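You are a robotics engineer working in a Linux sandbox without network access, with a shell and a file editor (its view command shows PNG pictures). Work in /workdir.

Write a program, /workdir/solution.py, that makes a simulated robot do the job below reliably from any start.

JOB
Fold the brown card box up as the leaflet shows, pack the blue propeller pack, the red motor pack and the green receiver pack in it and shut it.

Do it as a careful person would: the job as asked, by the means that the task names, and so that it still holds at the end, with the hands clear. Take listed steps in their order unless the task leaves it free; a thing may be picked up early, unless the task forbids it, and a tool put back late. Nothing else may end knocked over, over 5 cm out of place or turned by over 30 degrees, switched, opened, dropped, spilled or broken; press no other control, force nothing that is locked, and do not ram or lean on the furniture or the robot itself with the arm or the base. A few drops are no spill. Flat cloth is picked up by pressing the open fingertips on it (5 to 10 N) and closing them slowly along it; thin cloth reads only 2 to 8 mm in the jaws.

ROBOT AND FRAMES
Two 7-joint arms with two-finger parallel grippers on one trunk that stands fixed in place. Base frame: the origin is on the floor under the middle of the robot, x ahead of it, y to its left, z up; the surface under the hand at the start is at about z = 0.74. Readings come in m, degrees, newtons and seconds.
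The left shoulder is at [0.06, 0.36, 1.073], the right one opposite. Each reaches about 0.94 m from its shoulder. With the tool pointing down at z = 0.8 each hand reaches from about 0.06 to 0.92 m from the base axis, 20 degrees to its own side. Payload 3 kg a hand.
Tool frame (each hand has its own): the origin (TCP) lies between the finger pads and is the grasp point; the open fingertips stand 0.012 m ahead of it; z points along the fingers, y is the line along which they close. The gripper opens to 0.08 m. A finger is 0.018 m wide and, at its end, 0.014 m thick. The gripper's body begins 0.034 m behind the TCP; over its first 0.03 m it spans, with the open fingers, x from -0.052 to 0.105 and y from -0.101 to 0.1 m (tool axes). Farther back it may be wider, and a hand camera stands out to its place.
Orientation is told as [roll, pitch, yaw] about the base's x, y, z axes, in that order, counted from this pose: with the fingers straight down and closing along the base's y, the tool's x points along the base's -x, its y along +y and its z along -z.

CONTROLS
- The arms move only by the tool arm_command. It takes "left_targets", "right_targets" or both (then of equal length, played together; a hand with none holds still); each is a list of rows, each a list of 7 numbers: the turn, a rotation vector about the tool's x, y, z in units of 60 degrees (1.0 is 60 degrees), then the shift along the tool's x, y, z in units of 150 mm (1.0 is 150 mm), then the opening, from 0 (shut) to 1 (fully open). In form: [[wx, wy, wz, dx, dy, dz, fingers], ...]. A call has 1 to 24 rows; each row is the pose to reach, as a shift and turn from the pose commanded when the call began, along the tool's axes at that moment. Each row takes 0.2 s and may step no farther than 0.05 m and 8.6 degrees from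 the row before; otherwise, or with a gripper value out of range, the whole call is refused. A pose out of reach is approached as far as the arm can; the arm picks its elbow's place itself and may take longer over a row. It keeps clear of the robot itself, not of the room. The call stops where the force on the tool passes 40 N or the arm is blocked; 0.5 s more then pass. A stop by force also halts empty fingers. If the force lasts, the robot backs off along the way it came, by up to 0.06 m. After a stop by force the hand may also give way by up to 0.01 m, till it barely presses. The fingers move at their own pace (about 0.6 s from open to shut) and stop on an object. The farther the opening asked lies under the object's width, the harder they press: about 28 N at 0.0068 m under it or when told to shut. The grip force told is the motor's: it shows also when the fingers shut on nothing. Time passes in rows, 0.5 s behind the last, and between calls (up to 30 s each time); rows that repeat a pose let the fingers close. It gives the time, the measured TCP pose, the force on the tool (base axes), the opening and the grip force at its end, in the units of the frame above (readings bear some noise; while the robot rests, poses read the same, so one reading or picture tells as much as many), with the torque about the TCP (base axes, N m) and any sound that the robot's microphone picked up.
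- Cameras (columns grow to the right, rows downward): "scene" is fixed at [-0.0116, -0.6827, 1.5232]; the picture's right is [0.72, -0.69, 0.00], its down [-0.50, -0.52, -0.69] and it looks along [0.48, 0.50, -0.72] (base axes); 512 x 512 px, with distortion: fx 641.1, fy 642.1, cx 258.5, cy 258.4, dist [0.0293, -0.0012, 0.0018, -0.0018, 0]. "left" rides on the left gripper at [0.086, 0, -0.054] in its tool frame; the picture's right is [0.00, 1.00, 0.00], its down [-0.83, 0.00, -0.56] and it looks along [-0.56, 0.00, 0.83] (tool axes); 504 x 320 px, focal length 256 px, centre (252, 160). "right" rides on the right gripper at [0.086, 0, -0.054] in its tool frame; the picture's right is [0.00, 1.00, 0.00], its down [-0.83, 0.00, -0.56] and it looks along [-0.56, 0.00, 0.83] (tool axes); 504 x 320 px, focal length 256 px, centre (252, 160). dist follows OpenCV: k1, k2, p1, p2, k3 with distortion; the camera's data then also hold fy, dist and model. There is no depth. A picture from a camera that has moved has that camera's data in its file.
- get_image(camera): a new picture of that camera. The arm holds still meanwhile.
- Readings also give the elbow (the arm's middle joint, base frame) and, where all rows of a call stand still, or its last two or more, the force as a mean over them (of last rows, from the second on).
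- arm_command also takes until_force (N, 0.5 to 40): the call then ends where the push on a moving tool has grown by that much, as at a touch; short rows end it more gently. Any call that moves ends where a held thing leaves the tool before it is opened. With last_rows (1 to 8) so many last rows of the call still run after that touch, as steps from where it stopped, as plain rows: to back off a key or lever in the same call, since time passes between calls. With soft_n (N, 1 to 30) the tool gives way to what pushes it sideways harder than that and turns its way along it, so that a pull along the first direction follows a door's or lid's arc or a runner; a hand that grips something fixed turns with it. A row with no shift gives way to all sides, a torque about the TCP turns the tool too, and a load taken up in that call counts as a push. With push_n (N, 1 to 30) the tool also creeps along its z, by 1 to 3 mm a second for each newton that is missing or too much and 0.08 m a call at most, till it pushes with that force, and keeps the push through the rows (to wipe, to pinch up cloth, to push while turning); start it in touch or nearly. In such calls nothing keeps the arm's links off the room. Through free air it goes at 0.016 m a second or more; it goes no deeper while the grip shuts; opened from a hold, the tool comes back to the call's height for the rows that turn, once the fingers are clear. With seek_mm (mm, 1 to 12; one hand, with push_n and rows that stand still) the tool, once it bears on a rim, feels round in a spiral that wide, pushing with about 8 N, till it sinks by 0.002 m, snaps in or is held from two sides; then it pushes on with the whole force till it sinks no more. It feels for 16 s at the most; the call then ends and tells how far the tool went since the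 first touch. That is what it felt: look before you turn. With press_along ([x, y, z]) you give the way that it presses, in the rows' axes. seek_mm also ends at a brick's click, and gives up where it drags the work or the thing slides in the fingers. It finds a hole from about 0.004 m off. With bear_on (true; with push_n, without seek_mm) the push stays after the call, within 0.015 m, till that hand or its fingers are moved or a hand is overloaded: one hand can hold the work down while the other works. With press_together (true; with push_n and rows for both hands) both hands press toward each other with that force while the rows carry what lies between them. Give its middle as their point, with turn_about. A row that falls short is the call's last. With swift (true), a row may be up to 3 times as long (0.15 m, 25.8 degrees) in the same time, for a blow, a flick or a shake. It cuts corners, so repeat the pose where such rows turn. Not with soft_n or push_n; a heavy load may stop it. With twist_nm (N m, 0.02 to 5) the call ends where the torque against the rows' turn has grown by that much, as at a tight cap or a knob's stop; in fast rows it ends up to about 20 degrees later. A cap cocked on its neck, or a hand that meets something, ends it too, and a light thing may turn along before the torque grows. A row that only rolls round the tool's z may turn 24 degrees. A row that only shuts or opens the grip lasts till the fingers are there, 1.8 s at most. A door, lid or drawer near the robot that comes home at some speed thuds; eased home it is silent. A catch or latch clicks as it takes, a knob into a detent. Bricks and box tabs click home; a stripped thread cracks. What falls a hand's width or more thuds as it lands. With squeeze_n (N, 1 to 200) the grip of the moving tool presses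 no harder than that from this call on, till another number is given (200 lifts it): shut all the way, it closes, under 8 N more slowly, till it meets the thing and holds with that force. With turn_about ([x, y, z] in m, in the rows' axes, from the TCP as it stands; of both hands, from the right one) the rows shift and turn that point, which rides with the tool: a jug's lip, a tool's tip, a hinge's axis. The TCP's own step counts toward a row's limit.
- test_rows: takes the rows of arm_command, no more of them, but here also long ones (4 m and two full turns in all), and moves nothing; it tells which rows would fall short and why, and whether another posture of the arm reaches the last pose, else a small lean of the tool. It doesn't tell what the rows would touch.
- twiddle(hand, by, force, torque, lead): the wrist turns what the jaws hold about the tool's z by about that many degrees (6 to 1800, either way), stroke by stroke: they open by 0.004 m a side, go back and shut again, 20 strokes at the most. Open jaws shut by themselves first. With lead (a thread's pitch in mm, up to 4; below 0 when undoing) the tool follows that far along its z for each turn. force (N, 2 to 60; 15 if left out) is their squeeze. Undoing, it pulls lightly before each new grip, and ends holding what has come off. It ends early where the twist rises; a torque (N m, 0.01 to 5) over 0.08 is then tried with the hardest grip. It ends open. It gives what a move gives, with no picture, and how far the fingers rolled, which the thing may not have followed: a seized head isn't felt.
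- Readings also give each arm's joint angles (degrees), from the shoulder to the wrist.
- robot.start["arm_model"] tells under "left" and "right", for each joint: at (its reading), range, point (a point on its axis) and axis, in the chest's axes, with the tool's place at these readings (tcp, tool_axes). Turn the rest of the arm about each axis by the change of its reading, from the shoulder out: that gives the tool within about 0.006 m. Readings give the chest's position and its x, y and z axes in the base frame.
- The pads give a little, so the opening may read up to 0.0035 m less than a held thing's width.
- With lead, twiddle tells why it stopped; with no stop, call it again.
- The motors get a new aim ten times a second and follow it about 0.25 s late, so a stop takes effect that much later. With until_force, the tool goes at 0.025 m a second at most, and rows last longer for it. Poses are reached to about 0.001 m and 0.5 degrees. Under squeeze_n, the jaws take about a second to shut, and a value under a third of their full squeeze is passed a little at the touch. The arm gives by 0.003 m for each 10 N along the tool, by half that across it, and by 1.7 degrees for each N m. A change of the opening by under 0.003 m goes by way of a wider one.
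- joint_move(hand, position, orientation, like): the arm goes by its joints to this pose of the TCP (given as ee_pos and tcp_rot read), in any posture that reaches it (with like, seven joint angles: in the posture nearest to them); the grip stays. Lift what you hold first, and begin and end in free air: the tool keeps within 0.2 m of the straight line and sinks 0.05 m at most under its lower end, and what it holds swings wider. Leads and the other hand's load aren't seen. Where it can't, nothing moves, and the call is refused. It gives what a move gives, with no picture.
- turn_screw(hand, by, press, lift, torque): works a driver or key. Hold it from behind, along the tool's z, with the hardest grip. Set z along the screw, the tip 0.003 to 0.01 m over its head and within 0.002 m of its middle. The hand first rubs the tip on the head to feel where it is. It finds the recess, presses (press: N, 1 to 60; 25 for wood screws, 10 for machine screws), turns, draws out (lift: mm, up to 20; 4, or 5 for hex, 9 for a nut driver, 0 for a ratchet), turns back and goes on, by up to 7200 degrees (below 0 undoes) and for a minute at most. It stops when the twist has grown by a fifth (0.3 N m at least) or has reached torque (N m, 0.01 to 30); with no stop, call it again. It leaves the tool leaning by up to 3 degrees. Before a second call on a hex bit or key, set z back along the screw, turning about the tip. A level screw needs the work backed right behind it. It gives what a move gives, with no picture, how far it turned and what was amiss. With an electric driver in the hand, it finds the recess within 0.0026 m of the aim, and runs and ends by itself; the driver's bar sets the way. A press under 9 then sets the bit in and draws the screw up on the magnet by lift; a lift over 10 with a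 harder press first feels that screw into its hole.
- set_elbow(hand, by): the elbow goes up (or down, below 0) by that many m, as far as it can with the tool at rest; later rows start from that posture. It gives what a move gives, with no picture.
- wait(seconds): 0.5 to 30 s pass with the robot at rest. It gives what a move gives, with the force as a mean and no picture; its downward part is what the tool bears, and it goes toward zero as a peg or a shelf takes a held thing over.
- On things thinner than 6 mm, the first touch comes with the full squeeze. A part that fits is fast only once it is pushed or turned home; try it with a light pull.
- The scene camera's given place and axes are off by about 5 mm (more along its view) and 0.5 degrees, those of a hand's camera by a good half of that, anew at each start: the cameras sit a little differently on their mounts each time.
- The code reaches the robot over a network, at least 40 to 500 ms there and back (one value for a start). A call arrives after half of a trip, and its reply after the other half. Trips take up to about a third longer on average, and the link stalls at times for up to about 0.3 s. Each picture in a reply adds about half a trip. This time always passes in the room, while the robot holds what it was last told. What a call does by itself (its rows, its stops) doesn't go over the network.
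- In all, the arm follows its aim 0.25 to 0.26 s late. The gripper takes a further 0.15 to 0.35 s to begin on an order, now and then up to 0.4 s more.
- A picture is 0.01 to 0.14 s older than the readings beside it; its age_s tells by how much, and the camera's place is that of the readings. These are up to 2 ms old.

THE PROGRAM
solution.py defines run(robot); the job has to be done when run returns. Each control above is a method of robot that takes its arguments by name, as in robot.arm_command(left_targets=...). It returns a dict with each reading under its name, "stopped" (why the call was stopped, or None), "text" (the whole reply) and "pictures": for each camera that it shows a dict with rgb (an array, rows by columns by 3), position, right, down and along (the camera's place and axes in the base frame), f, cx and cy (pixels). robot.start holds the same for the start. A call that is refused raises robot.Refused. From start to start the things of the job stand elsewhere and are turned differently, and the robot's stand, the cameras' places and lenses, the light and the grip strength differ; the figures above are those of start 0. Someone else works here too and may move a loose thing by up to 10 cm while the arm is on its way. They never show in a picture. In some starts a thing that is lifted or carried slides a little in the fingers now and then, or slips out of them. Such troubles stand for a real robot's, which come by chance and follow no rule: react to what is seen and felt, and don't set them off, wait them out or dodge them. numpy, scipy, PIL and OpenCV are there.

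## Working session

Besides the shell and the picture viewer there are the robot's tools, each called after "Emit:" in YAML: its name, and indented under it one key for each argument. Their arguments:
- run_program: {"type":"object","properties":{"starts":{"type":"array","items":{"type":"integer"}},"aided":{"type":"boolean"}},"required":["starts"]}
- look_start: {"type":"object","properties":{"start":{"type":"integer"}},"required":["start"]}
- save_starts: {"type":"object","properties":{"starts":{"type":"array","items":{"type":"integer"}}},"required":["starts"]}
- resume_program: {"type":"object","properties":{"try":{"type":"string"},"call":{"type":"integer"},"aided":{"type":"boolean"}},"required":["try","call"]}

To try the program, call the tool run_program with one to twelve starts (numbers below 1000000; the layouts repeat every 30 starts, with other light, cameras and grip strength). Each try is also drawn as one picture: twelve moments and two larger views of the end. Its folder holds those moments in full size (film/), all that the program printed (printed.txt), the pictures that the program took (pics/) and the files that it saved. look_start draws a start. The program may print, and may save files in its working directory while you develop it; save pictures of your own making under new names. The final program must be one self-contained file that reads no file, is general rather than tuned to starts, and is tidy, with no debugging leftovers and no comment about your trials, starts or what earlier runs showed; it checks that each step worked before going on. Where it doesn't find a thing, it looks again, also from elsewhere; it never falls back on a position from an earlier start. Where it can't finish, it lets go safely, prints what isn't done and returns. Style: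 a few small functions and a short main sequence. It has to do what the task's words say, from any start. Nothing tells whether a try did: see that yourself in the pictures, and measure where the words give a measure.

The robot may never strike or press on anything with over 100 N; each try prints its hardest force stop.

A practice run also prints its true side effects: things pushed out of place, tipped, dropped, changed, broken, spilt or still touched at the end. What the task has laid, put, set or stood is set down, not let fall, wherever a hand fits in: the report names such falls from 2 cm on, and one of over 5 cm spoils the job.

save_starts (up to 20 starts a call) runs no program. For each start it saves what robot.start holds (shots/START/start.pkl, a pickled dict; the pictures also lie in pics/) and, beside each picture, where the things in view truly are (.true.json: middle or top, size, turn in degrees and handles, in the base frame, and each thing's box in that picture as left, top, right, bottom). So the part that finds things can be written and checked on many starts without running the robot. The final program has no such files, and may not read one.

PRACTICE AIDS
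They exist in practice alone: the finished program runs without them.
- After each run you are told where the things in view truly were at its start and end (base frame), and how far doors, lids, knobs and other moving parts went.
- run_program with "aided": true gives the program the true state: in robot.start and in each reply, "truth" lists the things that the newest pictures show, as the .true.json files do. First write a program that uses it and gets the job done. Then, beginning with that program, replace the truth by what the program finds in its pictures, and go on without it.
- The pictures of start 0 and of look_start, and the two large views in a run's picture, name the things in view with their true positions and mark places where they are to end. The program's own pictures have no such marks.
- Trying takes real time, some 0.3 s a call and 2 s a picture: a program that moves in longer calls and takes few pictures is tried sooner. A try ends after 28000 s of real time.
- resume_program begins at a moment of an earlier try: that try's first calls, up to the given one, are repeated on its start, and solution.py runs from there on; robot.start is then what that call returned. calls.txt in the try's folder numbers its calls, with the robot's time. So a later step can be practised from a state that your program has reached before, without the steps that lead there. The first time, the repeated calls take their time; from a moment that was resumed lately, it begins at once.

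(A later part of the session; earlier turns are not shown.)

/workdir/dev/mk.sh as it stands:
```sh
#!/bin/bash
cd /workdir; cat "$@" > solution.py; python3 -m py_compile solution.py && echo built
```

```bash
cd /workdir; ls; ls src dev; cat src/motion.py
```

```text
__pycache__
dev
mk.sh
parts.py
pics
runs
shots
solution.py
src
start0
dev:
e1.py
e10.py
e11.py
e12.py
e13.py
e14.py
e15.py
e16.py
e17.py
e18.py
e19.py
e2.py
e20.py
e21.py
e22.py
e23.py
e24.py
e3.py
e4.py
e5.py
e6.py
e7.py
e8.py
e9.py
kin.py
lay.py
lib.py
lib2.py
lib3.py
mk.sh
mock.py
mont.py
o.sh
out.sh
s1.py
s2.py
s3.py
short.py
vis.py

src:
debug.py
fold.py
motion.py
t1.py
t2.py
t3.py
t4.py
"""Fold a card mailer box, pack three packs in it and shut it.

Lengths are in mm and angles in degrees.  The box's own frame has its origin on the table under the
middle of the base, x across the box (away from the robot), y toward the front wall and z up.
"""
import re
from collections import namedtuple

import cv2
import numpy as np
from scipy.spatial.transform import Rotation

HANDS = ("left", "right")
DOWN = np.diag([-1.0, 1.0, -1.0])
TABLE, CLEAR = 740.0, 90.0
Pose = namedtuple("Pose", "place axes gap pace", defaults=[40.0])


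class Trouble(Exception):
    """A step did not come out as it should."""


def vec(*values):
    return np.array(values, float)


def turn(axis, angle):
    return Rotation.from_euler(axis, angle, degrees=True).as_matrix()


def polar(radius, angle):
    return radius * vec(np.cos(np.radians(angle)), np.sin(np.radians(angle)))


# ---------------------------------------------------------------- arms

class Arms:
    """Moves the hands through poses given in the base frame."""

    def __init__(self, robot):
        self.robot, self.reading, self.clicks = robot, robot.start, 0
        self.aim = {hand: self.pose(hand) for hand in HANDS}

    def pose(self, hand):
        r = self.reading
        return Pose(1000 * vec(*r[hand + "_ee_pos"]), turn("xyz", r[hand + "_tcp_rot"]) @ DOWN,
                    float(np.clip(1000 * r[hand + "_gripper_width"], 0, 80)))

    def force(self, hand):
        return vec(*self.reading.get(hand + "_mean force", self.reading[hand + "_ft_force"]))

    def look(self, camera):
        return self.robot.get_image(camera=camera)["pictures"][camera]

    def between(self, hand, poses):
        last, path = self.aim[hand], []
        for pose in poses:
            spin = Rotation.from_matrix(last.axes.T @ pose.axes).as_rotvec()
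            count = max(1, np.linalg.norm(pose.place - last.place) / pose.pace, np.degrees(np.linalg.norm(spin)) / 8)
            for part in np.linspace(0, 1, int(np.ceil(count - 1e-6)) + 1)[1:]:
                path.append(Pose(last.place + part * (pose.place - last.place),
                                 last.axes @ Rotation.from_rotvec(part * spin).as_matrix(), pose.gap))
            last = pose
        return path

    def row(self, hand, pose):
        start = self.aim[hand]
        spin = np.degrees(Rotation.from_matrix(start.axes.T @ pose.axes).as_rotvec())
        return [*(spin / 60).tolist(), *(start.axes.T @ (pose.place - start.place) / 150).tolist(), pose.gap / 80]

    def play(self, paths, limits):
        """Sends one call of rows and tells why it was stopped, if it was."""
        rows = {hand + "_targets": [self.row(hand, pose) for pose in path] for hand, path in paths.items()}
        self.reading = self.robot.arm_command(**rows, **limits)
        self.aim.update({hand: path[-1] for hand, path in paths.items()})
        self.clicks += self.reading["text"].count("click")
        why = self.reading["stopped"] or ("out of reach" if "out of reach" in self.reading["text"] else None)
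        for hand in HANDS:
            pose, aim = self.pose(hand), self.aim[hand]
            astray = np.linalg.norm(self.force(hand)) < 1.8 and np.linalg.norm(pose.place - aim.place) > 1.8
            if why or astray:
                self.aim[hand] = pose._replace(gap=aim.gap)
        return why

    def move(self, rest=0, **paths_and_limits):
        """Plays left=[poses] and right=[poses], each at its pace in mm a row, and tells why it was stopped, if it was."""
        limits = {k: v for k, v in paths_and_limits.items() if k not in HANDS}
        paths = {h: self.between(h, p) for h, p in paths_and_limits.items() if h in HANDS}
        count = max(map(len, paths.values())) + rest
        paths = {h: p + [p[-1]] * (count - len(p)) for h, p in paths.items()}
        for first in range(0, count, 24):
            idle = {h: [self.aim[h]._replace(pace=3)] for h in HANDS}
            why = self.play({h: p[first:first + 24] for h, p in paths.items()}, limits)
            if why and "held thing left" in why:
                reached = first + int(re.search(r"\d+", why)[0]) - 1
                return self.move(**{**idle, **{h: p[reached:] for h, p in paths.items()}}, **limits)
            if why:
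                return why
        return None

    def both(self, **paths_and_options):
        why = self.move(**paths_and_options)
        if why:
            raise Trouble(f"a move was stopped: {why}")

    def go(self, hand, *poses, **options):
        self.both(**{hand: poses}, **options)

    def shifted(self, hand, shift=(0, 0, 0), gap=None, pace=40):
        aim = self.aim[hand]
        return Pose(aim.place + shift, aim.axes, aim.gap if gap is None else gap, pace)

    def above(self, hand, height=CLEAR):
        """The pose straight over the present one with the fingertips at least that high."""
        return self.shifted(hand, (0, 0, max(0, TABLE + height + 12 - self.aim[hand].place[2])))


class Frame:
    """A place and a turn on the table, in which poses of the fingertips are told."""

    def __init__(self, x, y, yaw, z=TABLE):
        self.origin, self.yaw, self.axes = vec(x, y, z), yaw, turn("z", yaw)

    def point(self, x, y, z=0.0):
        return self.origin + self.axes @ (x, y, z)

    def local(self, point):
        return self.axes.T @ (point - self.origin)

    def sub(self, x, y, yaw=0):
        return Frame(*self.point(x, y)[:2], self.yaw + yaw, self.origin[2])

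    def tip(self, x, y, z, yaw=0, gap=0, lean=(0, 0), at=(0, 0), pace=40):
        """The pose that puts the point `at` of the fingertips' plane there; the wrist leans toward +x, +y."""
        axes = self.axes @ turn("y", lean[0]) @ turn("x", -lean[1]) @ turn("z", yaw) @ DOWN
        return Pose(self.point(x, y, z) - axes @ (*at, 12), axes, gap, pace)
```

```bash
cd /workdir; cat src/fold.py
```

```text
# ---------------------------------------------------------------- folding

CARD, WALL, SIDE_X, WALL_Y, EAR_Y = 3.0, 51.0, 71.5, 86.5, 83.3
INNER_Y, INNER, LID, WING_X, WING, FLAP = 144.4, 49.6, 162.9, 67.2, 43.3, 42.6
ACROSS = {"left": -90, "right": 90}
AWAY = {"left": 1, "right": -1}
SHOULDER = {"left": (60, 360), "right": (60, -360)}
FINGER, GIVE = 46.0, 0.37


def descent(at, z, force):
    """Poses that come down on something at height z and press on it; `at` makes a pose of a height and a pace."""
    return [at(CLEAR, 40), at(z + 25, 40), at(z + 4, 11), at(z - 1, 1), at(z - GIVE * force, 2)]


def let_go(arms, hand):
    return [arms.shifted(hand, (0, 0, 10), pace=5), arms.above(hand)]


def hold(arms, hand, spot, z=CARD, gap=80, force=28, lean=-22):
    """Presses the box down at `spot`, with the fingertips at height z and the wrist leaning out of the way."""
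    def at(height, pace):
        return spot.tip(0, 0, height + 0.15 * abs(lean), 0, gap, (lean, 0), pace=pace)

    arms.go(hand, *let_go(arms, hand))
    arms.go(hand, *descent(at, z, force - 4), rest=2)
    for _ in range(3):
        if abs(excess := arms.force(hand)[2] - force) > 2:
            arms.go(hand, arms.shifted(hand, (0, 0, GIVE * np.clip(excess, -10, 10))), rest=2)


def hold_end(arms, box, hand, y, **how):
    hold(arms, hand, box.sub(0, y, ACROSS[hand]), **how)


def push_blank(arms, box, goal):
    """Pushes the flat blank toward `goal` by its edges, with one finger at each end."""
    front, back = (np.sign(goal.local(box.point(0, y))[0]) for y in (158, -325))
    spots = [(69, -325)] if back > 0 else [(-69, -325), (-130, -105)]
    spots = {"left": (front * (SIDE_X + 9), 158),
             "right": max(spots, key=lambda spot: np.linalg.norm(box.point(*spot)[:2] - SHOULDER["right"]))}
    down, along = {}, {}
    for hand, (x, y) in spots.items():
        lean = (25 * (hand == "right" and back < 0), 0)
        low = 1.5 + 0.155 * lean[0]
        down[hand] = [arms.above(hand)] + [box.tip(x + 9 * np.sign(x), y + 5 * AWAY[hand], low + z, lean=lean, pace=pace)
                                           for z, pace in ((50, 40), (18, 40), (4, 8), (0, 2))]
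        along[hand] = [goal.tip(x, y, low, lean=lean, pace=8)]
    arms.both(**down)
    arms.both(**along)


def lift_edge(arms, hand, hinge, finger, length, force):
    """Slides a fingertip up to a flat panel's free edge, pushes it toward its crease and lifts it by friction.

    `finger` makes a pose of the tip's distance from the crease and its height.
    """
    def go(*steps):
        poses = [finger(x, z)._replace(pace=pace) for x, z, pace in steps]
        arms.go(hand, *[pose._replace(place=pose.place + (0, 0, low)) for pose in poses], rest=2)
        return arms.force(hand) @ hinge.axes

    depth, low = -5, 0.5
    push, _, bearing = go((length + 8, CLEAR, 40), (length + 8, 20, 40), (length + 8, 4, 8), (length + 8, 0.5, 1.3))
    while push < force:
        depth, low = depth + 1.5, low + np.clip(GIVE * (bearing - 2.5), -1.2, 1.2)
        if depth > 18:
            raise Trouble("the card's edge was not felt")
        push, _, bearing = go((length - depth, 0, 1.5))
    go(*[(*polar(length, tilt) - (depth - np.interp(tilt, (20, 50), (0, push / 3.5 - 2)), 0), 40) for tilt in np.linspace(3, 50, 14)])


def crack(arms, hand, hinge, yaw, length, force=16):
    """Starts a fold with the side of the shut fingers and lets it spring back."""
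    def finger(x, z):
        return hinge.tip(x, 0, z, yaw, 0, (np.clip(z / 2 - 4, -2, 12), 0), (polar(9, yaw)[0], 0), 6)

    lift_edge(arms, hand, hinge, finger, length, force)
    arms.go(hand, *[finger(*polar(length, tilt) - (0, 2)) for tilt in np.linspace(50, 15, 7)], finger(length + 8, 10))


def crack_both(arms, box, x, y, length):
    """Starts two opposite folds in turn, while the other hand pins the card in line with the push."""
    hold(arms, "left", box.sub(-35, y + 25), force=30, lean=-20)
    crack(arms, "right", box.sub(x, y - 20), 0, length)
    arms.both(left=[*let_go(arms, "left"), box.tip(-x - length - 8, y + 20, CLEAR)], right=[arms.above("right")])
    hold(arms, "right", box.sub(35, y - 25), force=30, lean=25)
    crack(arms, "left", box.sub(-x, y + 20, 180), 180, length)
    arms.both(left=[arms.above("left")], right=let_go(arms, "right"))


def crease(arms, box, hand, side, hinge, y, length, angle, lean=0):
    """Folds a started panel at one side over to `angle` with a finger's pad, and lets it spring back."""
    def pad(x, z, pace=40):
        return box.tip(side * (hinge + x - 25), y, z + 0.15 * lean, ACROSS[hand], 50, (0, lean * AWAY[hand]), pace=pace)

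    def pushing(tilt, pace=8):
        along = polar(length - 1.2, tilt) - (0, 10.8) if tilt < 90 else polar(length - 12, tilt)
        return pad(*along + polar(CARD / 2, tilt - 90) + (0, CARD / 2), pace)

    arms.go(hand, arms.above(hand, 70), pad(length + 5, 70), pad(length + 5, 26), pad(length + 5, 7, 8))
    for part in np.array_split(np.arange(angle, 16, -8)[::-1], 2):
        arms.go(hand, *[pushing(tilt) for tilt in part], rest=1)
    arms.go(hand, pad(12, length - 8, 12), pad(12, 70))


def fold_sides(arms, box):
    crack_both(arms, box, SIDE_X, 0, WALL)
    arms.both(left=[box.tip(-60, 130, CLEAR, -45, 50), box.tip(0, 110, CLEAR, ACROSS["left"], 50)],
              right=[box.tip(80, -120, CLEAR, 45, 80)])
    box = true_box(arms, "left", "right")
    hold_end(arms, box, "right", -155)
    for side in (1, -1):
        crease(arms, box, "left", side, SIDE_X, 20, WALL, 130)


def fold_ear(arms, box, hand, side, end):
    """Sweeps one ear round and then pinches it toward its side wall, so that it comes to rest square."""
    def jaws(x, y, gap, z=35, pace=40):
        return box.tip(side * x, end * y, z, ACROSS[hand], gap, (0, 10 * AWAY[hand]), pace=pace)

    def behind(angle, z=35):
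        hinge, radius = np.interp(angle, (110, 130), (78, SIDE_X)), np.interp(angle, (25, 70), (48, 40))
        along, facing = polar(1, 90 + angle), polar(1, angle)
        x, y = (hinge, EAR_Y) + radius * along + (CARD / 2 + np.abs(facing) @ (7, 9)) * facing
        gap = np.interp(angle, (35, 88, 108, 128, 145, 165), (0, 60, 60, 46, 33, 20))
        return jaws(x + 7 + gap / 2, y, gap, z)

    start = [arms.above(hand, 80), jaws(117, 131, 0, 80), jaws(117, 131, 0, pace=20), jaws(97, 131, 0, pace=10)]
    arms.go(hand, *start, *map(behind, (5, 20, 35, *np.linspace(41, 88, 9))), rest=2)
    arms.go(hand, *map(behind, np.linspace(94, 160, 12)), *[jaws(68, 47, gap) for gap in (20, 20, 15)], rest=2)
    arms.go(hand, *map(behind, np.linspace(155, 85, 8)), behind(85), behind(85, z=85))


def fold_ears(arms, box):
    for side in (-1, 1):
        fold_ear(arms, box, "left", side, 1)
    near = box.origin[0] < 450
    if near:
        hold_end(arms, box, "right", -240)
        fold_ear(arms, box, "left", -1, -1)
    arms.go("left", arms.above("left"), box.tip(0, 177, CLEAR, ACROSS["left"], 80, (0, 20)))
    hold_end(arms, box, "left", 177)
    for side in (1, -1)[:2 - int(near)]:
        fold_ear(arms, box, "right", side, -1)


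def raise_front(arms, box):
    """Stands the front wall up by its far edge and lets it spring back."""
    def finger(y, z, lean=0, pace=8):
        return box.tip(0, y, z, ACROSS["left"], 0, (0, lean), (-9, 0), pace)

    def around(radius, angle, lower=0):
        return finger(*(WALL_Y, CARD / 2 - lower) + polar(radius, angle), np.interp(angle, (25, 55, 116), (0, 15, 28)), 16)

    arms.both(left=let_go(arms, "left"), right=[arms.above("right", 110)])
    hold_end(arms, box, "right", -35, lean=-8)
    crack(arms, "left", box.sub(0, INNER_Y, 90), 180, INNER, 8)
    arms.go("left", finger(199, 7), finger(187, 10), *[around(np.interp(a, (15, 25, 40), (102, 98, 97)), a, 12) for a in range(17, 56, 3)], rest=1)
    arms.go("left", *[around(86, a) for a in range(54, 117, 5)], rest=1)
    arms.go("left", *[around(90, a) for a in (100, 85, 70, 55)], finger(170, 70, 15, 16), finger(175, CLEAR, 0, 16))


def stand_sides(arms, box):
    """Holds both side walls upright: the right fingertips press the back ears down and draw them inward."""
    def tips(z, gap, pace=4):
        return box.tip(0, -81, z, ACROSS["right"], gap, (0, -12), pace=pace)

    arms.go("right", *let_go(arms, "right"), tips(100, 80, 40), tips(72, 80, 12))
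    arms.go("right", *map(tips, np.linspace(65, 43, 14), np.linspace(80, 26, 14)), rest=3)


def lock_front(arms, box):
    """Rolls the front wall over the ears and presses its tabs home."""
    def jaws(inner, outer, z):
        return box.tip(0, (inner + outer) / 2, z, 0, outer - inner, pace=8)

    def leading(y, z):
        return jaws(y + 14, y + 74, z)

    arms.go("left", leading(165, CLEAR)._replace(pace=40))
    stand_sides(arms, box)
    arms.go("left", leading(143, 80), *[leading(*(WALL_Y, 1.5) + polar(107 - a / 5, a)) for a in range(55, 91, 7)], rest=1)
    arms.go("left", *[leading(*p) for p in ((75, 90), (62, 89), (50, 87), (40, 83), (31, 76), (26, 68), (25, 61), (25, 56))], rest=1)
    for steps in (((41.5, 95, 48), (45, 93, 41), (50, 91, 35), (54, 90, 28), (54, 90, 20), (54, 90, 13)),
                  ((59, 90, 13), (64, 90, 13), (69, 90, 13), (74, 90, 13), (78, 89, 13), (83, 83, 13))):
        arms.go("left", *[jaws(*step) for step in steps for _ in range(2)], rest=2)
    arms.clicks = 0
    for squeeze, z in ((8, 1), (200, 1), (8, -1), (200, -1), (4, -1)):
        if arms.clicks < 2:
            arms.go("left", jaws(83, 83, z)._replace(pace=1.5), rest=3, squeeze_n=squeeze)
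    arms.go("left", jaws(69, 97, 8), rest=3, squeeze_n=200)
    arms.both(left=[jaws(69, 97, CLEAR)._replace(pace=30)], right=let_go(arms, "right"))
    if arms.clicks < 2:
        raise Trouble("the front wall's tabs did not click home")


def slide(arms, box, goal):
    """Draws the tray to `goal` by its front wall."""
    def grip(frame, z, gap, pace=40):
        return frame.tip(0, 83, z, 0, gap, pace=pace)

    arms.both(left=[arms.above("left"), grip(box, CLEAR, 36), grip(box, 30, 36, 15)],
              right=[arms.above("right"), goal.tip(90, -270, CLEAR, 45, 0, (0, -13)), goal.tip(128, -248, CLEAR, 0, 0, (0, -13))])
    arms.go("left", grip(box, 30, 0), squeeze_n=15)
    arms.go("left", grip(goal, 30, 0, 12), rest=2)
    arms.go("left", grip(goal, 30, 36), squeeze_n=200)
    arms.go("left", grip(goal, CLEAR, 36))
    return goal


def hold_front(arms, box, force):
    hold_end(arms, box, "left", 76, z=54, force=force, lean=-30)


def fold_wings(arms, box):
    arms.both(left=[box.tip(-110, 0, CLEAR), box.tip(-128, -150, CLEAR, lean=(0, 13))])
    crack_both(arms, box, WING_X, -236, WING)
    arms.both(left=[box.tip(-80, -100, CLEAR, -45, 50, (0, 15)), box.tip(0, -60, CLEAR, ACROSS["left"], 80, (0, 20))],
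              right=[box.tip(100, -270, CLEAR, 20, 50, (0, -15)), box.tip(80, -270, CLEAR, ACROSS["right"], 50, (0, -15))])
    box = true_box(arms, "left", "right")
    hold_end(arms, box, "left", -81, z=49, lean=-18)
    crease(arms, box, "right", 1, WING_X, -255, WING, 177, 15)
    hold_end(arms, box, "right", -330, gap=70)
    arms.go("left", *let_go(arms, "left"), box.tip(-90, -160, CLEAR, ACROSS["left"], 50, (0, 17)))
    crease(arms, box, "left", -1, WING_X, -215, WING, 177, 17)


def lid_point(wall, lid, along, across=0):
    """Where (y, z) a point of the lid is, with the back wall and the lid folded by these angles."""
    y, z = (WALL_Y, CARD / 2) + polar(WALL, wall) + polar(along, wall + lid) + polar(across, wall + lid + 90)
    return -y, z


def lift_lid(arms, box):
    """Lifts the lid off the table by its far wing."""
    def jaws(angle, gap, across=14, pace=15):
        return box.tip(WING_X, *lid_point(angle, 0, 125, across), ACROSS["right"], gap, (0, angle - 20), pace=pace)

    arms.go("left", arms.above("left"), box.tip(-40, -100, CLEAR + 10, ACROSS["left"], 80, (0, 17)))
    hold_front(arms, box, 26)
    arms.go("right", *let_go(arms, "right"), jaws(0, 40, CLEAR, 40), jaws(0, 40), rest=1)
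    arms.go("right", jaws(0, 0), squeeze_n=12)
    arms.go("right", *[jaws(angle, 0) for angle in (*range(4, 61, 4), 52, 44, 36, 28, 20)], rest=1)
    arms.go("right", jaws(20, 30), squeeze_n=200)
    arms.go("right", jaws(20, 30, CLEAR, 30))


def raise_back(arms, box):
    """Takes the flap between the fingers, stands the back wall up by it and then creases it."""
    def fork(wall, lid, flap, heading, gap=6, out=-14, pace=15):
        y, z = lid_point(wall, lid, LID + polar(28, flap)[0], polar(28, flap)[1]) + polar(out, 180 - heading)
        return box.tip(30, y, z, 0, gap, (0, heading - 90), pace=pace)

    def turned(wall, lid, heading, **how):
        return fork(wall, lid, heading - wall - lid, heading, **how)

    wall, lid, flap = (box.fold[name] for name in ("back wall", "lid", "lid flap"))
    arms.go("right", fork(wall, lid, flap, 55, 56, 70, 40), fork(wall, lid, flap, 55, 56), rest=1)
    arms.go("right", *[fork(wall + (45 - wall) * k, lid + (8 - lid) * k, flap, 55, 56 - 50 * k) for k in np.linspace(0, 1, 12)], rest=2)
    arms.go("right", *[turned(a, 10, max(55, a - 5)) for a in np.linspace(48, 92, 12)], rest=2)
    arms.go("right", *[turned(a, 8, 87 + (92 - a) * 0.62) for a in np.linspace(88, 24, 12)], rest=2)
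    arms.go("right", *[turned(a, 8, 110) for a in (30, 36, 42, 48, 54)], rest=1)
    arms.go("right", *[turned(a, 4, a + 55) for a in (48, 42, 36)], turned(32, 2, 87, gap=50), rest=2)
    arms.go("right", turned(32, 2, 87, gap=50, out=50, pace=30))


def straddle(box, slope, back=0, pace=4):
    """The right hand's pose with one finger behind the back wall and the other on the lid, which has that slope."""
    lean = -6.5 - 0.92 * slope
    return box.tip(20, -WALL_Y - CARD / 2 - back, 45, 0, 80, (0, lean), (0, -40), pace)


def swing_lid(arms, box):
    """Pushes the lid up and over until it stands a little ajar, with the right hand astride its hinge."""
    def finger(wall, lid, along, across=-CARD / 2, pace=16):
        return box.tip(20, *lid_point(wall, lid, along, across), 0, 80, (0, -25), (0, 54), pace)

    wall, lid = box.fold["back wall"], box.fold["lid"]
    hold_front(arms, box, 22)
    arms.go("right", arms.above("right"), finger(wall, lid, 215, 20, 40), finger(wall - 4, lid, 180, 6), rest=1)
    arms.go("right", *[finger(a, 10, 171, 6.5) for a in np.arange(wall - 10, 58, 4)], finger(62, 12, 165), finger(70, 12, 156),
            finger(80, 12, 150), *[finger(88, a, 150) for a in range(12, 33, 4)], finger(88, 36, 135), rest=1)
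    arms.go("left", arms.shifted("left", (0, 0, 12), pace=6), tucking(box, 130, 85, 20))
    arms.go("right", *[finger(89, a, np.interp(a, (36, 60), (135, 78)), pace=8) for a in range(40, 69, 4)], straddle(box, 20, 11), rest=1)
    arms.go("right", straddle(box, 20), rest=2)


def tucking(box, y, z, pace=4):
    return box.tip(10, y, z, ACROSS["left"], 0, (0, 22), (-9, 0), pace)


def tuck_flap(arms, box):
    """Bends the flap in with the left fingers, lowers the lid behind the front wall and presses it shut."""
    hinge, start = vec(*lid_point(90, 70, LID)), 20 - box.fold["lid flap"]
    arc = [hinge + polar(FLAP, a) - (3, 9) for a in np.linspace(start + 6, -80, 10)]
    arms.go("left", tucking(box, arc[0][0] + 10, arc[0][1], 10), *[tucking(box, y, max(z, 63)) for y, z in arc], rest=2)
    arms.go("right", straddle(box, 14, pace=1.5), rest=2)
    arms.go("right", straddle(box, 8, pace=1.5), rest=2)
    arms.go("left", tucking(box, 95, 66), tucking(box, 150, 90, 20))
    arms.go("right", straddle(box, 3, pace=1.5), rest=2)
    arms.go("right", straddle(box, -2, pace=1.5), rest=2)
    arms.go("right", straddle(box, 10, 8), rest=1)
    arms.go("right", arms.above("right", 110))
```

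```bash
cd /workdir; cat src/debug.py; cat src/t4.py; cat src/t1.py; cat mk.sh; cat dev/o.sh; cat dev/out.sh
```

```text
# ================= practice layer
import sys,builtins
def print(*a): builtins.print(*a,file=sys.stdout if "mock" in sys.argv[0] else open("log.txt","a"))
np.set_printoptions(precision=1,suppress=True,linewidth=220)
class Spy:
    def __init__(s,robot):
        s.r=robot; s.Refused=robot.Refused; s.start=robot.start; s.truth={}; s.n=0; s.box=None; s.last=robot.start; s.quiet=False; s.take(robot.start)
    def take(s,rep):
        if 'left_ee_pos' in rep: s.last=rep
        t=rep.get('truth')
        if t:
            if isinstance(t,dict): t=t.get('things',t)
            s.fresh={x['name'].replace('brown card box ','') for x in t}
            for x in t: s.truth[x['name'].replace('brown card box ','')]=x
        return rep
    def __getattr__(s,name):
        f=getattr(s.r,name)
        def call(**kw):
            rep=s.take(f(**kw)); s.n+=1
            if not s.quiet: s.show(name,kw,rep)
            return rep
        return call
    def ang(s): return ' '.join(''.join(w[0] for w in k.split())+'=%.0f'%v['now'] for k,v in s.truth.items() if 'now' in v and abs(v['now'])>0.9 and k in s.fresh and 'switch' not in k) if s.truth else ''
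    def show(s,name,kw,rep):
        fr=sys._getframe(2)
        while fr.f_code.co_name in('move','go','look','both','each','play'): fr=fr.f_back
        B=s.box or Frame(0,0,0); r=s.last; o=f"[{s.n}] {fr.f_code.co_name}:{fr.f_lineno}"
        open('joints.txt','a').write(repr((s.n,r['left_joint angles'],r['right_joint angles'],'meet the other' in rep['text'],'leant' in rep['text']))+'\n')
        if name=='get_image': print(o,'look',kw['camera'],s.ang()); return
        for h in HANDS:
            R=turn('xyz',r[h+'_tcp_rot'])@DOWN; p=1000*vec(*r[h+'_ee_pos'])+12*R[:,2]; f=B.axes.T@vec(*r.get(h+'_mean force',r[h+'_ft_force']))
            if h+'_targets' in kw or kw.get('hand')==h: o+=f" {h[0].upper()}{B.local(p)} g{1000*r[h+'_gripper_width']:.1f}/{r[h+'_gripper_force']:.0f} F{np.round(f).astype(int)}"
            elif np.linalg.norm(f)>2.5: o+=f" {h[0]}F{np.round(f).astype(int)}"
        if 'brown card box' in s.truth:
            t=s.truth['brown card box']; o+=f" b{np.round(B.local(1000*vec(*t['centre']))-(0,0,1.5)).astype(int)}{(t['yaw']-B.yaw)%360-180:.0f}"+(f" t{t['tilt']}" if t['tilt'] else '')
        extra=[l for l in rep['text'].split('\n') if not l.startswith(('left_','right_','chest','clock','left joints','right joints'))]
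        print(o,s.ang(),[e[:160] for e in extra if e] or '')
    def frame(s):
        t=s.truth['brown card box']; a=t['yaw']+180
        M={'brown card box':(0,0),'left side':(71.5,0),'right side':(-71.5,0),'front wall':(0,86.6),'back wall':(0,-86.6)}
        if abs(s.truth.get('back wall',{'now':9})['now'])<3: M['lid']=(0,-137.5)
        if abs(s.truth.get('front wall',{'now':9})['now'])<3: M['wall top']=(0,137.5)
        k=[n for n in M if n in s.fresh]
        A=np.array([complex(*M[n]) for n in k]); B=1000*np.array([complex(*s.truth[n].get('pivot',s.truth[n]['centre'])[:2]) for n in k])
        if len(k)>=4: a=np.degrees(np.angle(np.sum((B-B.mean())*np.conj(A-A.mean()))))
        c=B.mean()-A.mean()*np.exp(1j*np.radians(a))
        s.box=Frame(c.real,c.imag,(a+180)%360-180); s.box.fold={k:v['now'] for k,v in s.truth.items() if 'now' in v}; print('frame',s.box.origin,round(s.box.yaw,1)); return s.box
def true_box(arms,*cams):
    for c in cams: arms.look(c)
    return arms.robot.frame()
def true_packs(spy):
    out=[]
    for n,(l,w) in (('blue propeller pack',(84,34)),('red motor pack',(44,40)),('green receiver pack',(58,34))):
        if n in spy.truth:
            p=spy.truth[n]; f=Frame(*1000*vec(*p['centre'][:2]),p['yaw']); out+=[f.point(i*l/2,j*w/2) for i in(-1,0,1) for j in(-1,0,1)]
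    return np.array(out)
def true_goal(spy,box,gapx=188):
    foot=1000*spy.truth['box leaflet']['centre'][0]-96.5
    C=true_packs(spy); C=C[np.abs(C[:,0]-(foot-gapx))<110]
    return Frame(foot-gapx,min(box.origin[1],C[:,1].min()-232),0)
def survey(arms,box):
    arms.both(left=[arms.above('left'),box.tip(60,130,170,0,80,(10,0))],right=[arms.above('right'),box.tip(60,-200,170,0,80,(10,0))])
def place(arms):
    spy=arms.robot; box=spy.frame(); goal=true_goal(spy,box); print('goal',goal.origin)
    for k in range(4):
        survey(arms,box); box=true_box(arms,'right','left')
        if max(abs(goal.local(box.point(0,y))[0]) for y in(158,-325))<7 and goal.local(box.origin)[1]<8: break
        push_blank(arms,box,goal); box=goal
    return box
def run(robot):
    arms=Arms(Spy(robot))
    box = true_box(arms, "right","left")
    swing_lid(arms,box); arms.look('left'); arms.look('right'); arms.look('scene')
    tuck_flap(arms,box)
    arms.look('left'); arms.look('right'); arms.look('scene')
def dry(arms):
    box=true_goal(arms,arms.box); survey(arms,box); box=Frame(box.origin[0],box.origin[1]+100,0); arms.box=box; box.fold={'back wall':33,'lid':0,'lid flap':49}
    arms.both(left=[box.tip(0,80,90,-90,50,(0,17))],right=[box.tip(0,-330,190,0,26,(0,-10))]); arms.log.clear()
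    swing_lid(arms,box); tuck_flap(arms,box)
def run(robot):
    arms=Arms(Spy(robot))
    box=place(arms)
    fold_sides(arms,box)
    arms.look('right'); arms.look('scene')
    arms.go('left',arms.above('left')); box=true_box(arms,'left')
    fold_ears(arms,box)
    arms.look('left'); arms.look('scene')
def dry(arms):
    box=arms.box; goal=true_goal(arms,box)
    survey(arms,box); push_blank(arms,box,goal); box=goal; survey(arms,box)
    fold_sides(arms,box); fold_ears(arms,box)
#!/bin/bash
cd /workdir/src; cat motion.py fold.py debug.py "$@" > ../solution.py; python3 -m py_compile ../solution.py && echo built
bash /workdir/dev/out.sh ${1:-220} | sed -E 's/ (rfe|lfe|rs|ls|rbe|lbe|fw)=(88|89|9[0-4])//g; s/ wt=(79|8[01])//; s/ iw=(98|99|100)//'
d=$(ls -d /workdir/runs/* | tail -1); cat $d/log.txt 2>/dev/null | sed 's/  */ /g; s/\[ /[/g; s/ \]/]/g' | cut -c1-${1:-220}; tail -n 4 $d/printed.txt
```

```bash
cd /workdir; bash dev/o.sh; ls runs/082_start5 runs/082_start5/pics runs/082_start5/film; cat dev/mont.py dev/vis.py
```

```text
[1] true_box:492 look right lf=49 llw=90 rlw=90 bw=33
[2] true_box:492 look left lf=49 llw=90 rlw=90 bw=33
frame [429.8 -43.2 740.] -1.4
[3] hold:163 L[2.1 76.6 82.7] g80.1/0 F[0 -1 0] b[0 0 0]0 lf=49 llw=90 rlw=90 bw=33 
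[4] hold:164 L[-0.9 75.2 58.9] g79.5/0 F[-2 1 20] b[0 0 0]0 lf=49 llw=90 rlw=90 bw=33 
[5] swing_lid:419 lF[-1 0 23] R[21.1 -335.7 95.3] g80.0/0 F[0 0 0] b[0 0 0]0 lf=49 llw=90 rlw=90 bw=33 
[6] swing_lid:420 lF[1 0 21] R[21.6 -66.6 163.2] g80.0/0 F[-6 -12 26] b[0 0 0]0 lf=50 llw=87 l=62 rlw=87 lbe=100 rbe=100 bw=60 
[7] swing_lid:420 R[23.1 -61.1 161.4] g80.0/0 F[-1 1 3] b[0 0 0]0 lf=49 llw=86 l=59 rlw=85 lbe=97 rbe=97 bw=64 ['stops so far: 1, the hardest at 41 N', 'stopped in row 2 (right hand): the f
    ~~~~~~~~~^^^^^^^^^^^^^^^^^^^^^^^^^^^^
  File "solution.py", line 104, in both
    raise Trouble(f"a move was stopped: {why}")
<run_path>.Trouble: a move was stopped: stopped in row 2 (right hand): the force on the tool passed its limit at 41 N (the readings are from after the stop); the commanded pose is now the measured one
runs/082_start5:
calls.txt
film
film.png
joints.txt
log.txt
pics
printed.txt
solution.py

runs/082_start5/film:
00_425s.png
01_425s.png
02_425s.png
03_425s.png
04_425s.png
05_425s.png
06_425s.png
07_425s.png
08_425s.png
09_441s.png
10_441s.png
11_441s.png

runs/082_start5/pics:
228_scene.json
228_scene.png
229_right.json
229_right.png
230_left.json
230_left.png
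import sys
from PIL import Image, ImageDraw
# usage: mont.py out cols scale files...
out,cols,sc=sys.argv[1],int(sys.argv[2]),float(sys.argv[3]); fs=sys.argv[4:]
ims=[]
for f in fs:
    im=Image.open(f).convert('RGB')
    if ('_left' in f or '_right' in f): im=im.rotate(180)
    im=im.resize((int(im.width*sc),int(im.height*sc)),Image.LANCZOS)
    ImageDraw.Draw(im).text((3,3),f.split('/')[-1],fill=(255,255,0))
    ims.append(im)
w=max(i.width for i in ims);h=max(i.height for i in ims)
W=Image.new('RGB',(w*cols,h*((len(ims)+cols-1)//cols)))
for i,im in enumerate(ims): W.paste(im,((i%cols)*w,(i//cols)*h))
W.save(out)
import numpy as np, cv2, json
from PIL import Image
def load(f):
    c=json.load(open(f.replace('.png','.json')))
    c={k:(np.array(v) if isinstance(v,list) else v) for k,v in c.items()}
    c['rgb']=np.array(Image.open(f).convert('RGB')); return c
def project(c,P):
    d=np.asarray(P)-c['position']; z=d@c['along']; x=d@c['right']/z; y=d@c['down']/z
    if 'dist' in c:
        k1,k2,p1,p2,k3=c['dist']; r=x*x+y*y; q=1+k1*r+k2*r*r+k3*r**3
        x,y=x*q+2*p1*x*y+p2*(r+2*x*x),y*q+p1*(r+2*y*y)+2*p2*x*y
    return np.stack([c['cx']+c['f']*x,c['cy']+c.get('fy',c['f'])*y],-1),z
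def top(c,o,yaw,xr,yr,res,z):
    # picture: up=+x, left=+y
    xs=np.arange(xr[1],xr[0],-res); ys=np.arange(yr[1],yr[0],-res)
    X,Y=np.meshgrid(xs,ys,indexing='ij'); a=np.radians(yaw)
    P=np.stack([o[0]+X*np.cos(a)-Y*np.sin(a),o[1]+X*np.sin(a)+Y*np.cos(a),0*X+z],-1)
    uv,zz=project(c,P); uv[zz<0.01]=-10
    return cv2.remap(c['rgb'],uv[...,0].astype('f4'),uv[...,1].astype('f4'),cv2.INTER_CUBIC)
```

```bash
cd /workdir; cat dev/mock.py; cat shots/5/pics/*scene*.true.json 2>/dev/null | head -c 9000; ls shots/5 shots/5/pics
```

```text
"""kinematic dry run: python3 dev/mock.py tN.py [layouts]"""
import sys,json,glob,pickle,os
sys.path[:0]=['/workdir/dev']
from kin import *
from multiprocessing import Pool
src=''.join(open('/workdir/src/'+f).read() for f in('motion.py','fold.py','debug.py',sys.argv[1])); exec(compile(src,'sol','exec'))
def layout(s):
    T={}
    for f in glob.glob(f'/workdir/shots/{s}/pics/*.true.json'):
        t=json.load(open(f)); t=t.get('things',t) if isinstance(t,dict) else t
        for x in t: T[x['name'].replace('brown card box ','')]=x
    return T
class Any:
    def __matmul__(s,o): return np.array([26.,26,26])
    def __getitem__(s,o): return 26.
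class Mock(Arms):
    def __init__(s,n):
        st=pickle.load(open(f'/workdir/shots/{n}/start.pkl','rb')); s.reading=st; s.truth=layout(n); s.robot=s
        s.aim={h:Arms.pose(s,h) for h in HANDS}; s.q={h:np.array(st[h+'_joint angles']) for h in HANDS}; s.log={}; s.rows=0; s.calls=0
        s.S={h:spheres(h,s.q[h]) for h in HANDS}; s.fake=vec(0,0,0)
        t=s.truth['brown card box']; s.box=Frame(*1000*vec(*t['centre'][:2]),t['yaw']%360-180)
        s.leaf=vec(*s.truth['box leaflet']['centre']); s.foot=1000*s.leaf[0]-96.5
    def pose(s,h): return s.aim[h]
    def force(s,h): return Any()
    def look(s,c): pass
    def move(s,rest=0,**kw):
        fr=sys._getframe(1); names=[]
        while fr and fr.f_code.co_filename=='sol' or fr.f_code.co_name=='go':
            if fr.f_code.co_name not in('go','dry','both','each'): names.append(fr.f_code.co_name)
            fr=fr.f_back
        tag='/'.join(names[::-1][:2])+getattr(s,'tag','')
        P={h:s.between(h,p) for h,p in kw.items() if h in HANDS}; n=max(map(len,P.values())); s.rows+=n+rest; s.calls+=(n+rest+23)//24
        last={h:s.aim[h] for h in P}
        for i in range(n):
            cur={h:p[min(i,len(p)-1)] for h,p in P.items()}
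            if i<n-1 and all(np.linalg.norm(cur[h].place-last[h].place)<25 and np.abs(cur[h].axes-last[h].axes).max()<0.15 for h in P): continue
            last=cur; m=s.log.setdefault(tag,{})
            def note(k,v,w=''):
                if v<m.get(k,(1e9,))[0]: m[k]=(round(v),w)
            for h,p in cur.items():
                s.q[h],e=ik(h,p.place/1000,p.axes,s.q[h],it=12); s.S[h]=spheres(h,s.q[h],p.gap/80)
                lo,hi=np.array(M[h]['range']).T; mg=np.minimum(s.q[h]-lo,hi-s.q[h]); mg[3]=min(mg[3],(s.q[h][3]-25)/2)
                note('joint',mg.min() if e<0.002 else -1000*e,f'{h[0]}{mg.argmin()+1}')
                C=np.array([x[1] for x in s.S[h]]); r=np.array([x[2] for x in s.S[h]])
                d=np.maximum((s.foot/1000-C[:,0])*0.866+(C[:,2]-0.74)*0.5,np.maximum(np.abs(C[:,1]-s.leaf[1])-0.21,C[:,2]-1.005))-r
                note('leaf',1000*d.min(),h[0]+s.S[h][d.argmin()][0])
                d=np.maximum(s.leaf[0]-0.04-C[:,0],np.abs(C[:,2]-1.24)-0.05)-r; note('shelf',1000*d.min(),h[0]+s.S[h][d.argmin()][0])
                pz=min((p.place+p.axes@v)[2]-740 for v in((105,20,-38),(105,-20,-38),(30,101,-34),(-30,101,-34),(30,-101,-34),(-30,-101,-34))); note('table',pz,h[0])
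            c=clear(s.S['left'],s.S['right']); note('arms',c[0],c[1]+'-'+c[2])
        s.aim.update({h:p[-1] for h,p in P.items()})
def one(n):
    a=Mock(n); dry(a); return n,a.log,a.rows,a.calls
if __name__=='__main__':
    N=[int(x) for x in sys.argv[2:]] or range(30)
    with Pool(2) as p: out=p.map(one,N)
    print('rows',out[0][2],'calls',out[0][3])
    for tag in dict.fromkeys(t for o in out for t in o[1]):
        line=tag.ljust(34)
        for k,lim in(('arms',30),('joint',4),('leaf',10),('shelf',20),('table',4)):
            v=sorted((o[1][tag][k][0],o[0],o[1][tag][k][1]) for o in out if tag in o[1]); bad=[x[1] for x in v if x[0]<lim]
            line+=f" {k} {v[0][0]}@{v[0][1]}:{v[0][2]}"+(f" BAD{bad}" if bad else '')
        print(line)
{"time_s": 0.0, "things": [{"name": "brown card box", "centre": [0.473, -0.14, 0.741], "size": [0.143, 0.173, 0.003], "yaw": 179.0, "tilt": 0, "foot_top_z": [0.74, 0.743], "box": [227, 255, 328, 320]}, {"name": "blue propeller pack", "centre": [0.391, 0.129, 0.749], "size": [0.084, 0.034, 0.018], "yaw": -26.0, "tilt": 0, "foot_top_z": [0.74, 0.758], "box": [236, 362, 287, 412]}, {"name": "brown card box inside", "top": [0.473, -0.141, 0.743], "size": [0.116, 0.136], "yaw": 179.0}, {"name": "red motor pack", "centre": [0.551, 0.09, 0.75], "size": [0.044, 0.04, 0.02], "yaw": -56.0, "tilt": 0, "foot_top_z": [0.74, 0.76], "box": [172, 327, 198, 356]}, {"name": "green receiver pack", "centre": [0.579, 0.172, 0.748], "size": [0.058, 0.034, 0.017], "yaw": -29.0, "tilt": 0, "foot_top_z": [0.74, 0.757], "box": [124, 350, 160, 387]}, {"name": "box leaflet", "centre": [0.699, -0.17, 0.873], "size": [0.42, 0.193, 0.265], "yaw": -90.0, "tilt": 0, "foot_top_z": [0.74, 1.005], "box": [90, 104, 269, 320]}, {"name": "brown card box left side",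 "centre": [0.57, -0.14, 0.741], "moves": "turns", "axis": [-0.01, -1.0, 0.0], "pivot": [0.545, -0.14, 0.741], "now": -0.0, "shut_open": [90.0, 0.0], "box": [204, 251, 264, 299]}, {"name": "brown card box left back ear", "centre": [0.569, -0.252, 0.741], "handles": [[0.559, -0.274, 0.741]], "moves": "turns", "axis": [-1.0, 0.01, 0.0], "pivot": [0.57, -0.224, 0.741], "now": 0.0, "shut_open": [90.0, 0.0], "box": [245, 240, 274, 256]}, {"name": "brown card box back wall", "centre": [0.472, -0.252, 0.741], "moves": "turns", "axis": [-1.0, 0.01, 0.0], "pivot": [0.472, -0.226, 0.741], "now": -0.0, "shut_open": [90.0, 0.0], "box": [266, 245, 336, 271]}, {"name": "brown card box left front ear", "centre": [0.571, -0.028, 0.741], "handles": [[0.561, -0.005, 0.741]], "moves": "turns", "axis": [1.0, -0.01, 0.0], "pivot": [0.572, -0.057, 0.741], "now": -0.0, "shut_open": [90.0, 0.0], "box": [194, 292, 226, 317]}, {"name": "brown card box left lid wing", "centre": [0.558, -0.363, 0.741], "handles": [[0.573, -0.375, 0.741]], "moves": "turns", "axis": [-0.01, -1.0, 0.0], "pivot": [0.538, -0.359, 0.741], "now": 0.0, "shut_open": [90.0, 0.0], "box": [269, 215, 301, 244]}, {"name": "brown card box front wall", "centre": [0.474, -0.027, 0.741], "moves": "turns", "axis": [1.0, -0.01, 0.0], "pivot": [0.474, -0.053, 0.741], "now": -0.0, "shut_open": [90.0, 0.0], "box": [213, 299, 297, 337]}, {"name": "brown card box lid", "centre": [0.471, -0.359, 0.741], "moves": "turns", "axis": [-1.0, 0.01, 0.0], "pivot": [0.472, -0.277, 0.741], "now": 0.0, "shut_open": [90.0, 0.0], "box": [277, 214, 356, 258]}, {"name": "brown card box right side", "centre": [0.376, -0.139, 0.741], "moves": "turns", "axis": [0.01, 1.0, 0.0], "pivot": [0.402, -0.139, 0.741], "now": -0.0, "shut_open": [90.0, 0.0], "box": [297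, 271, 352, 327]}, {"name": "brown card box right back ear", "centre": [0.375, -0.25, 0.741], "handles": [[0.379, -0.272, 0.741]], "moves": "turns", "axis": [-1.0, 0.01, 0.0], "pivot": [0.375, -0.222, 0.741], "now": 0.0, "shut_open": [90.0, 0.0], "box": [330, 258, 356, 277]}, {"name": "brown card box wall top", "centre": [0.474, 0.002, 0.741], "moves": "turns", "axis": [1.0, -0.01, 0.0], "pivot": [0.474, -0.002, 0.741], "now": -0.0, "shut_open": [90.0, 0.0], "box": [214, 315, 284, 338]}]}shots/5:
pics
start.pkl

shots/5/pics:
000_left.json
000_left.png
000_left.true.json
000_right.json
000_right.png
000_right.true.json
000_scene.json
000_scene.png
000_scene.true.json
```

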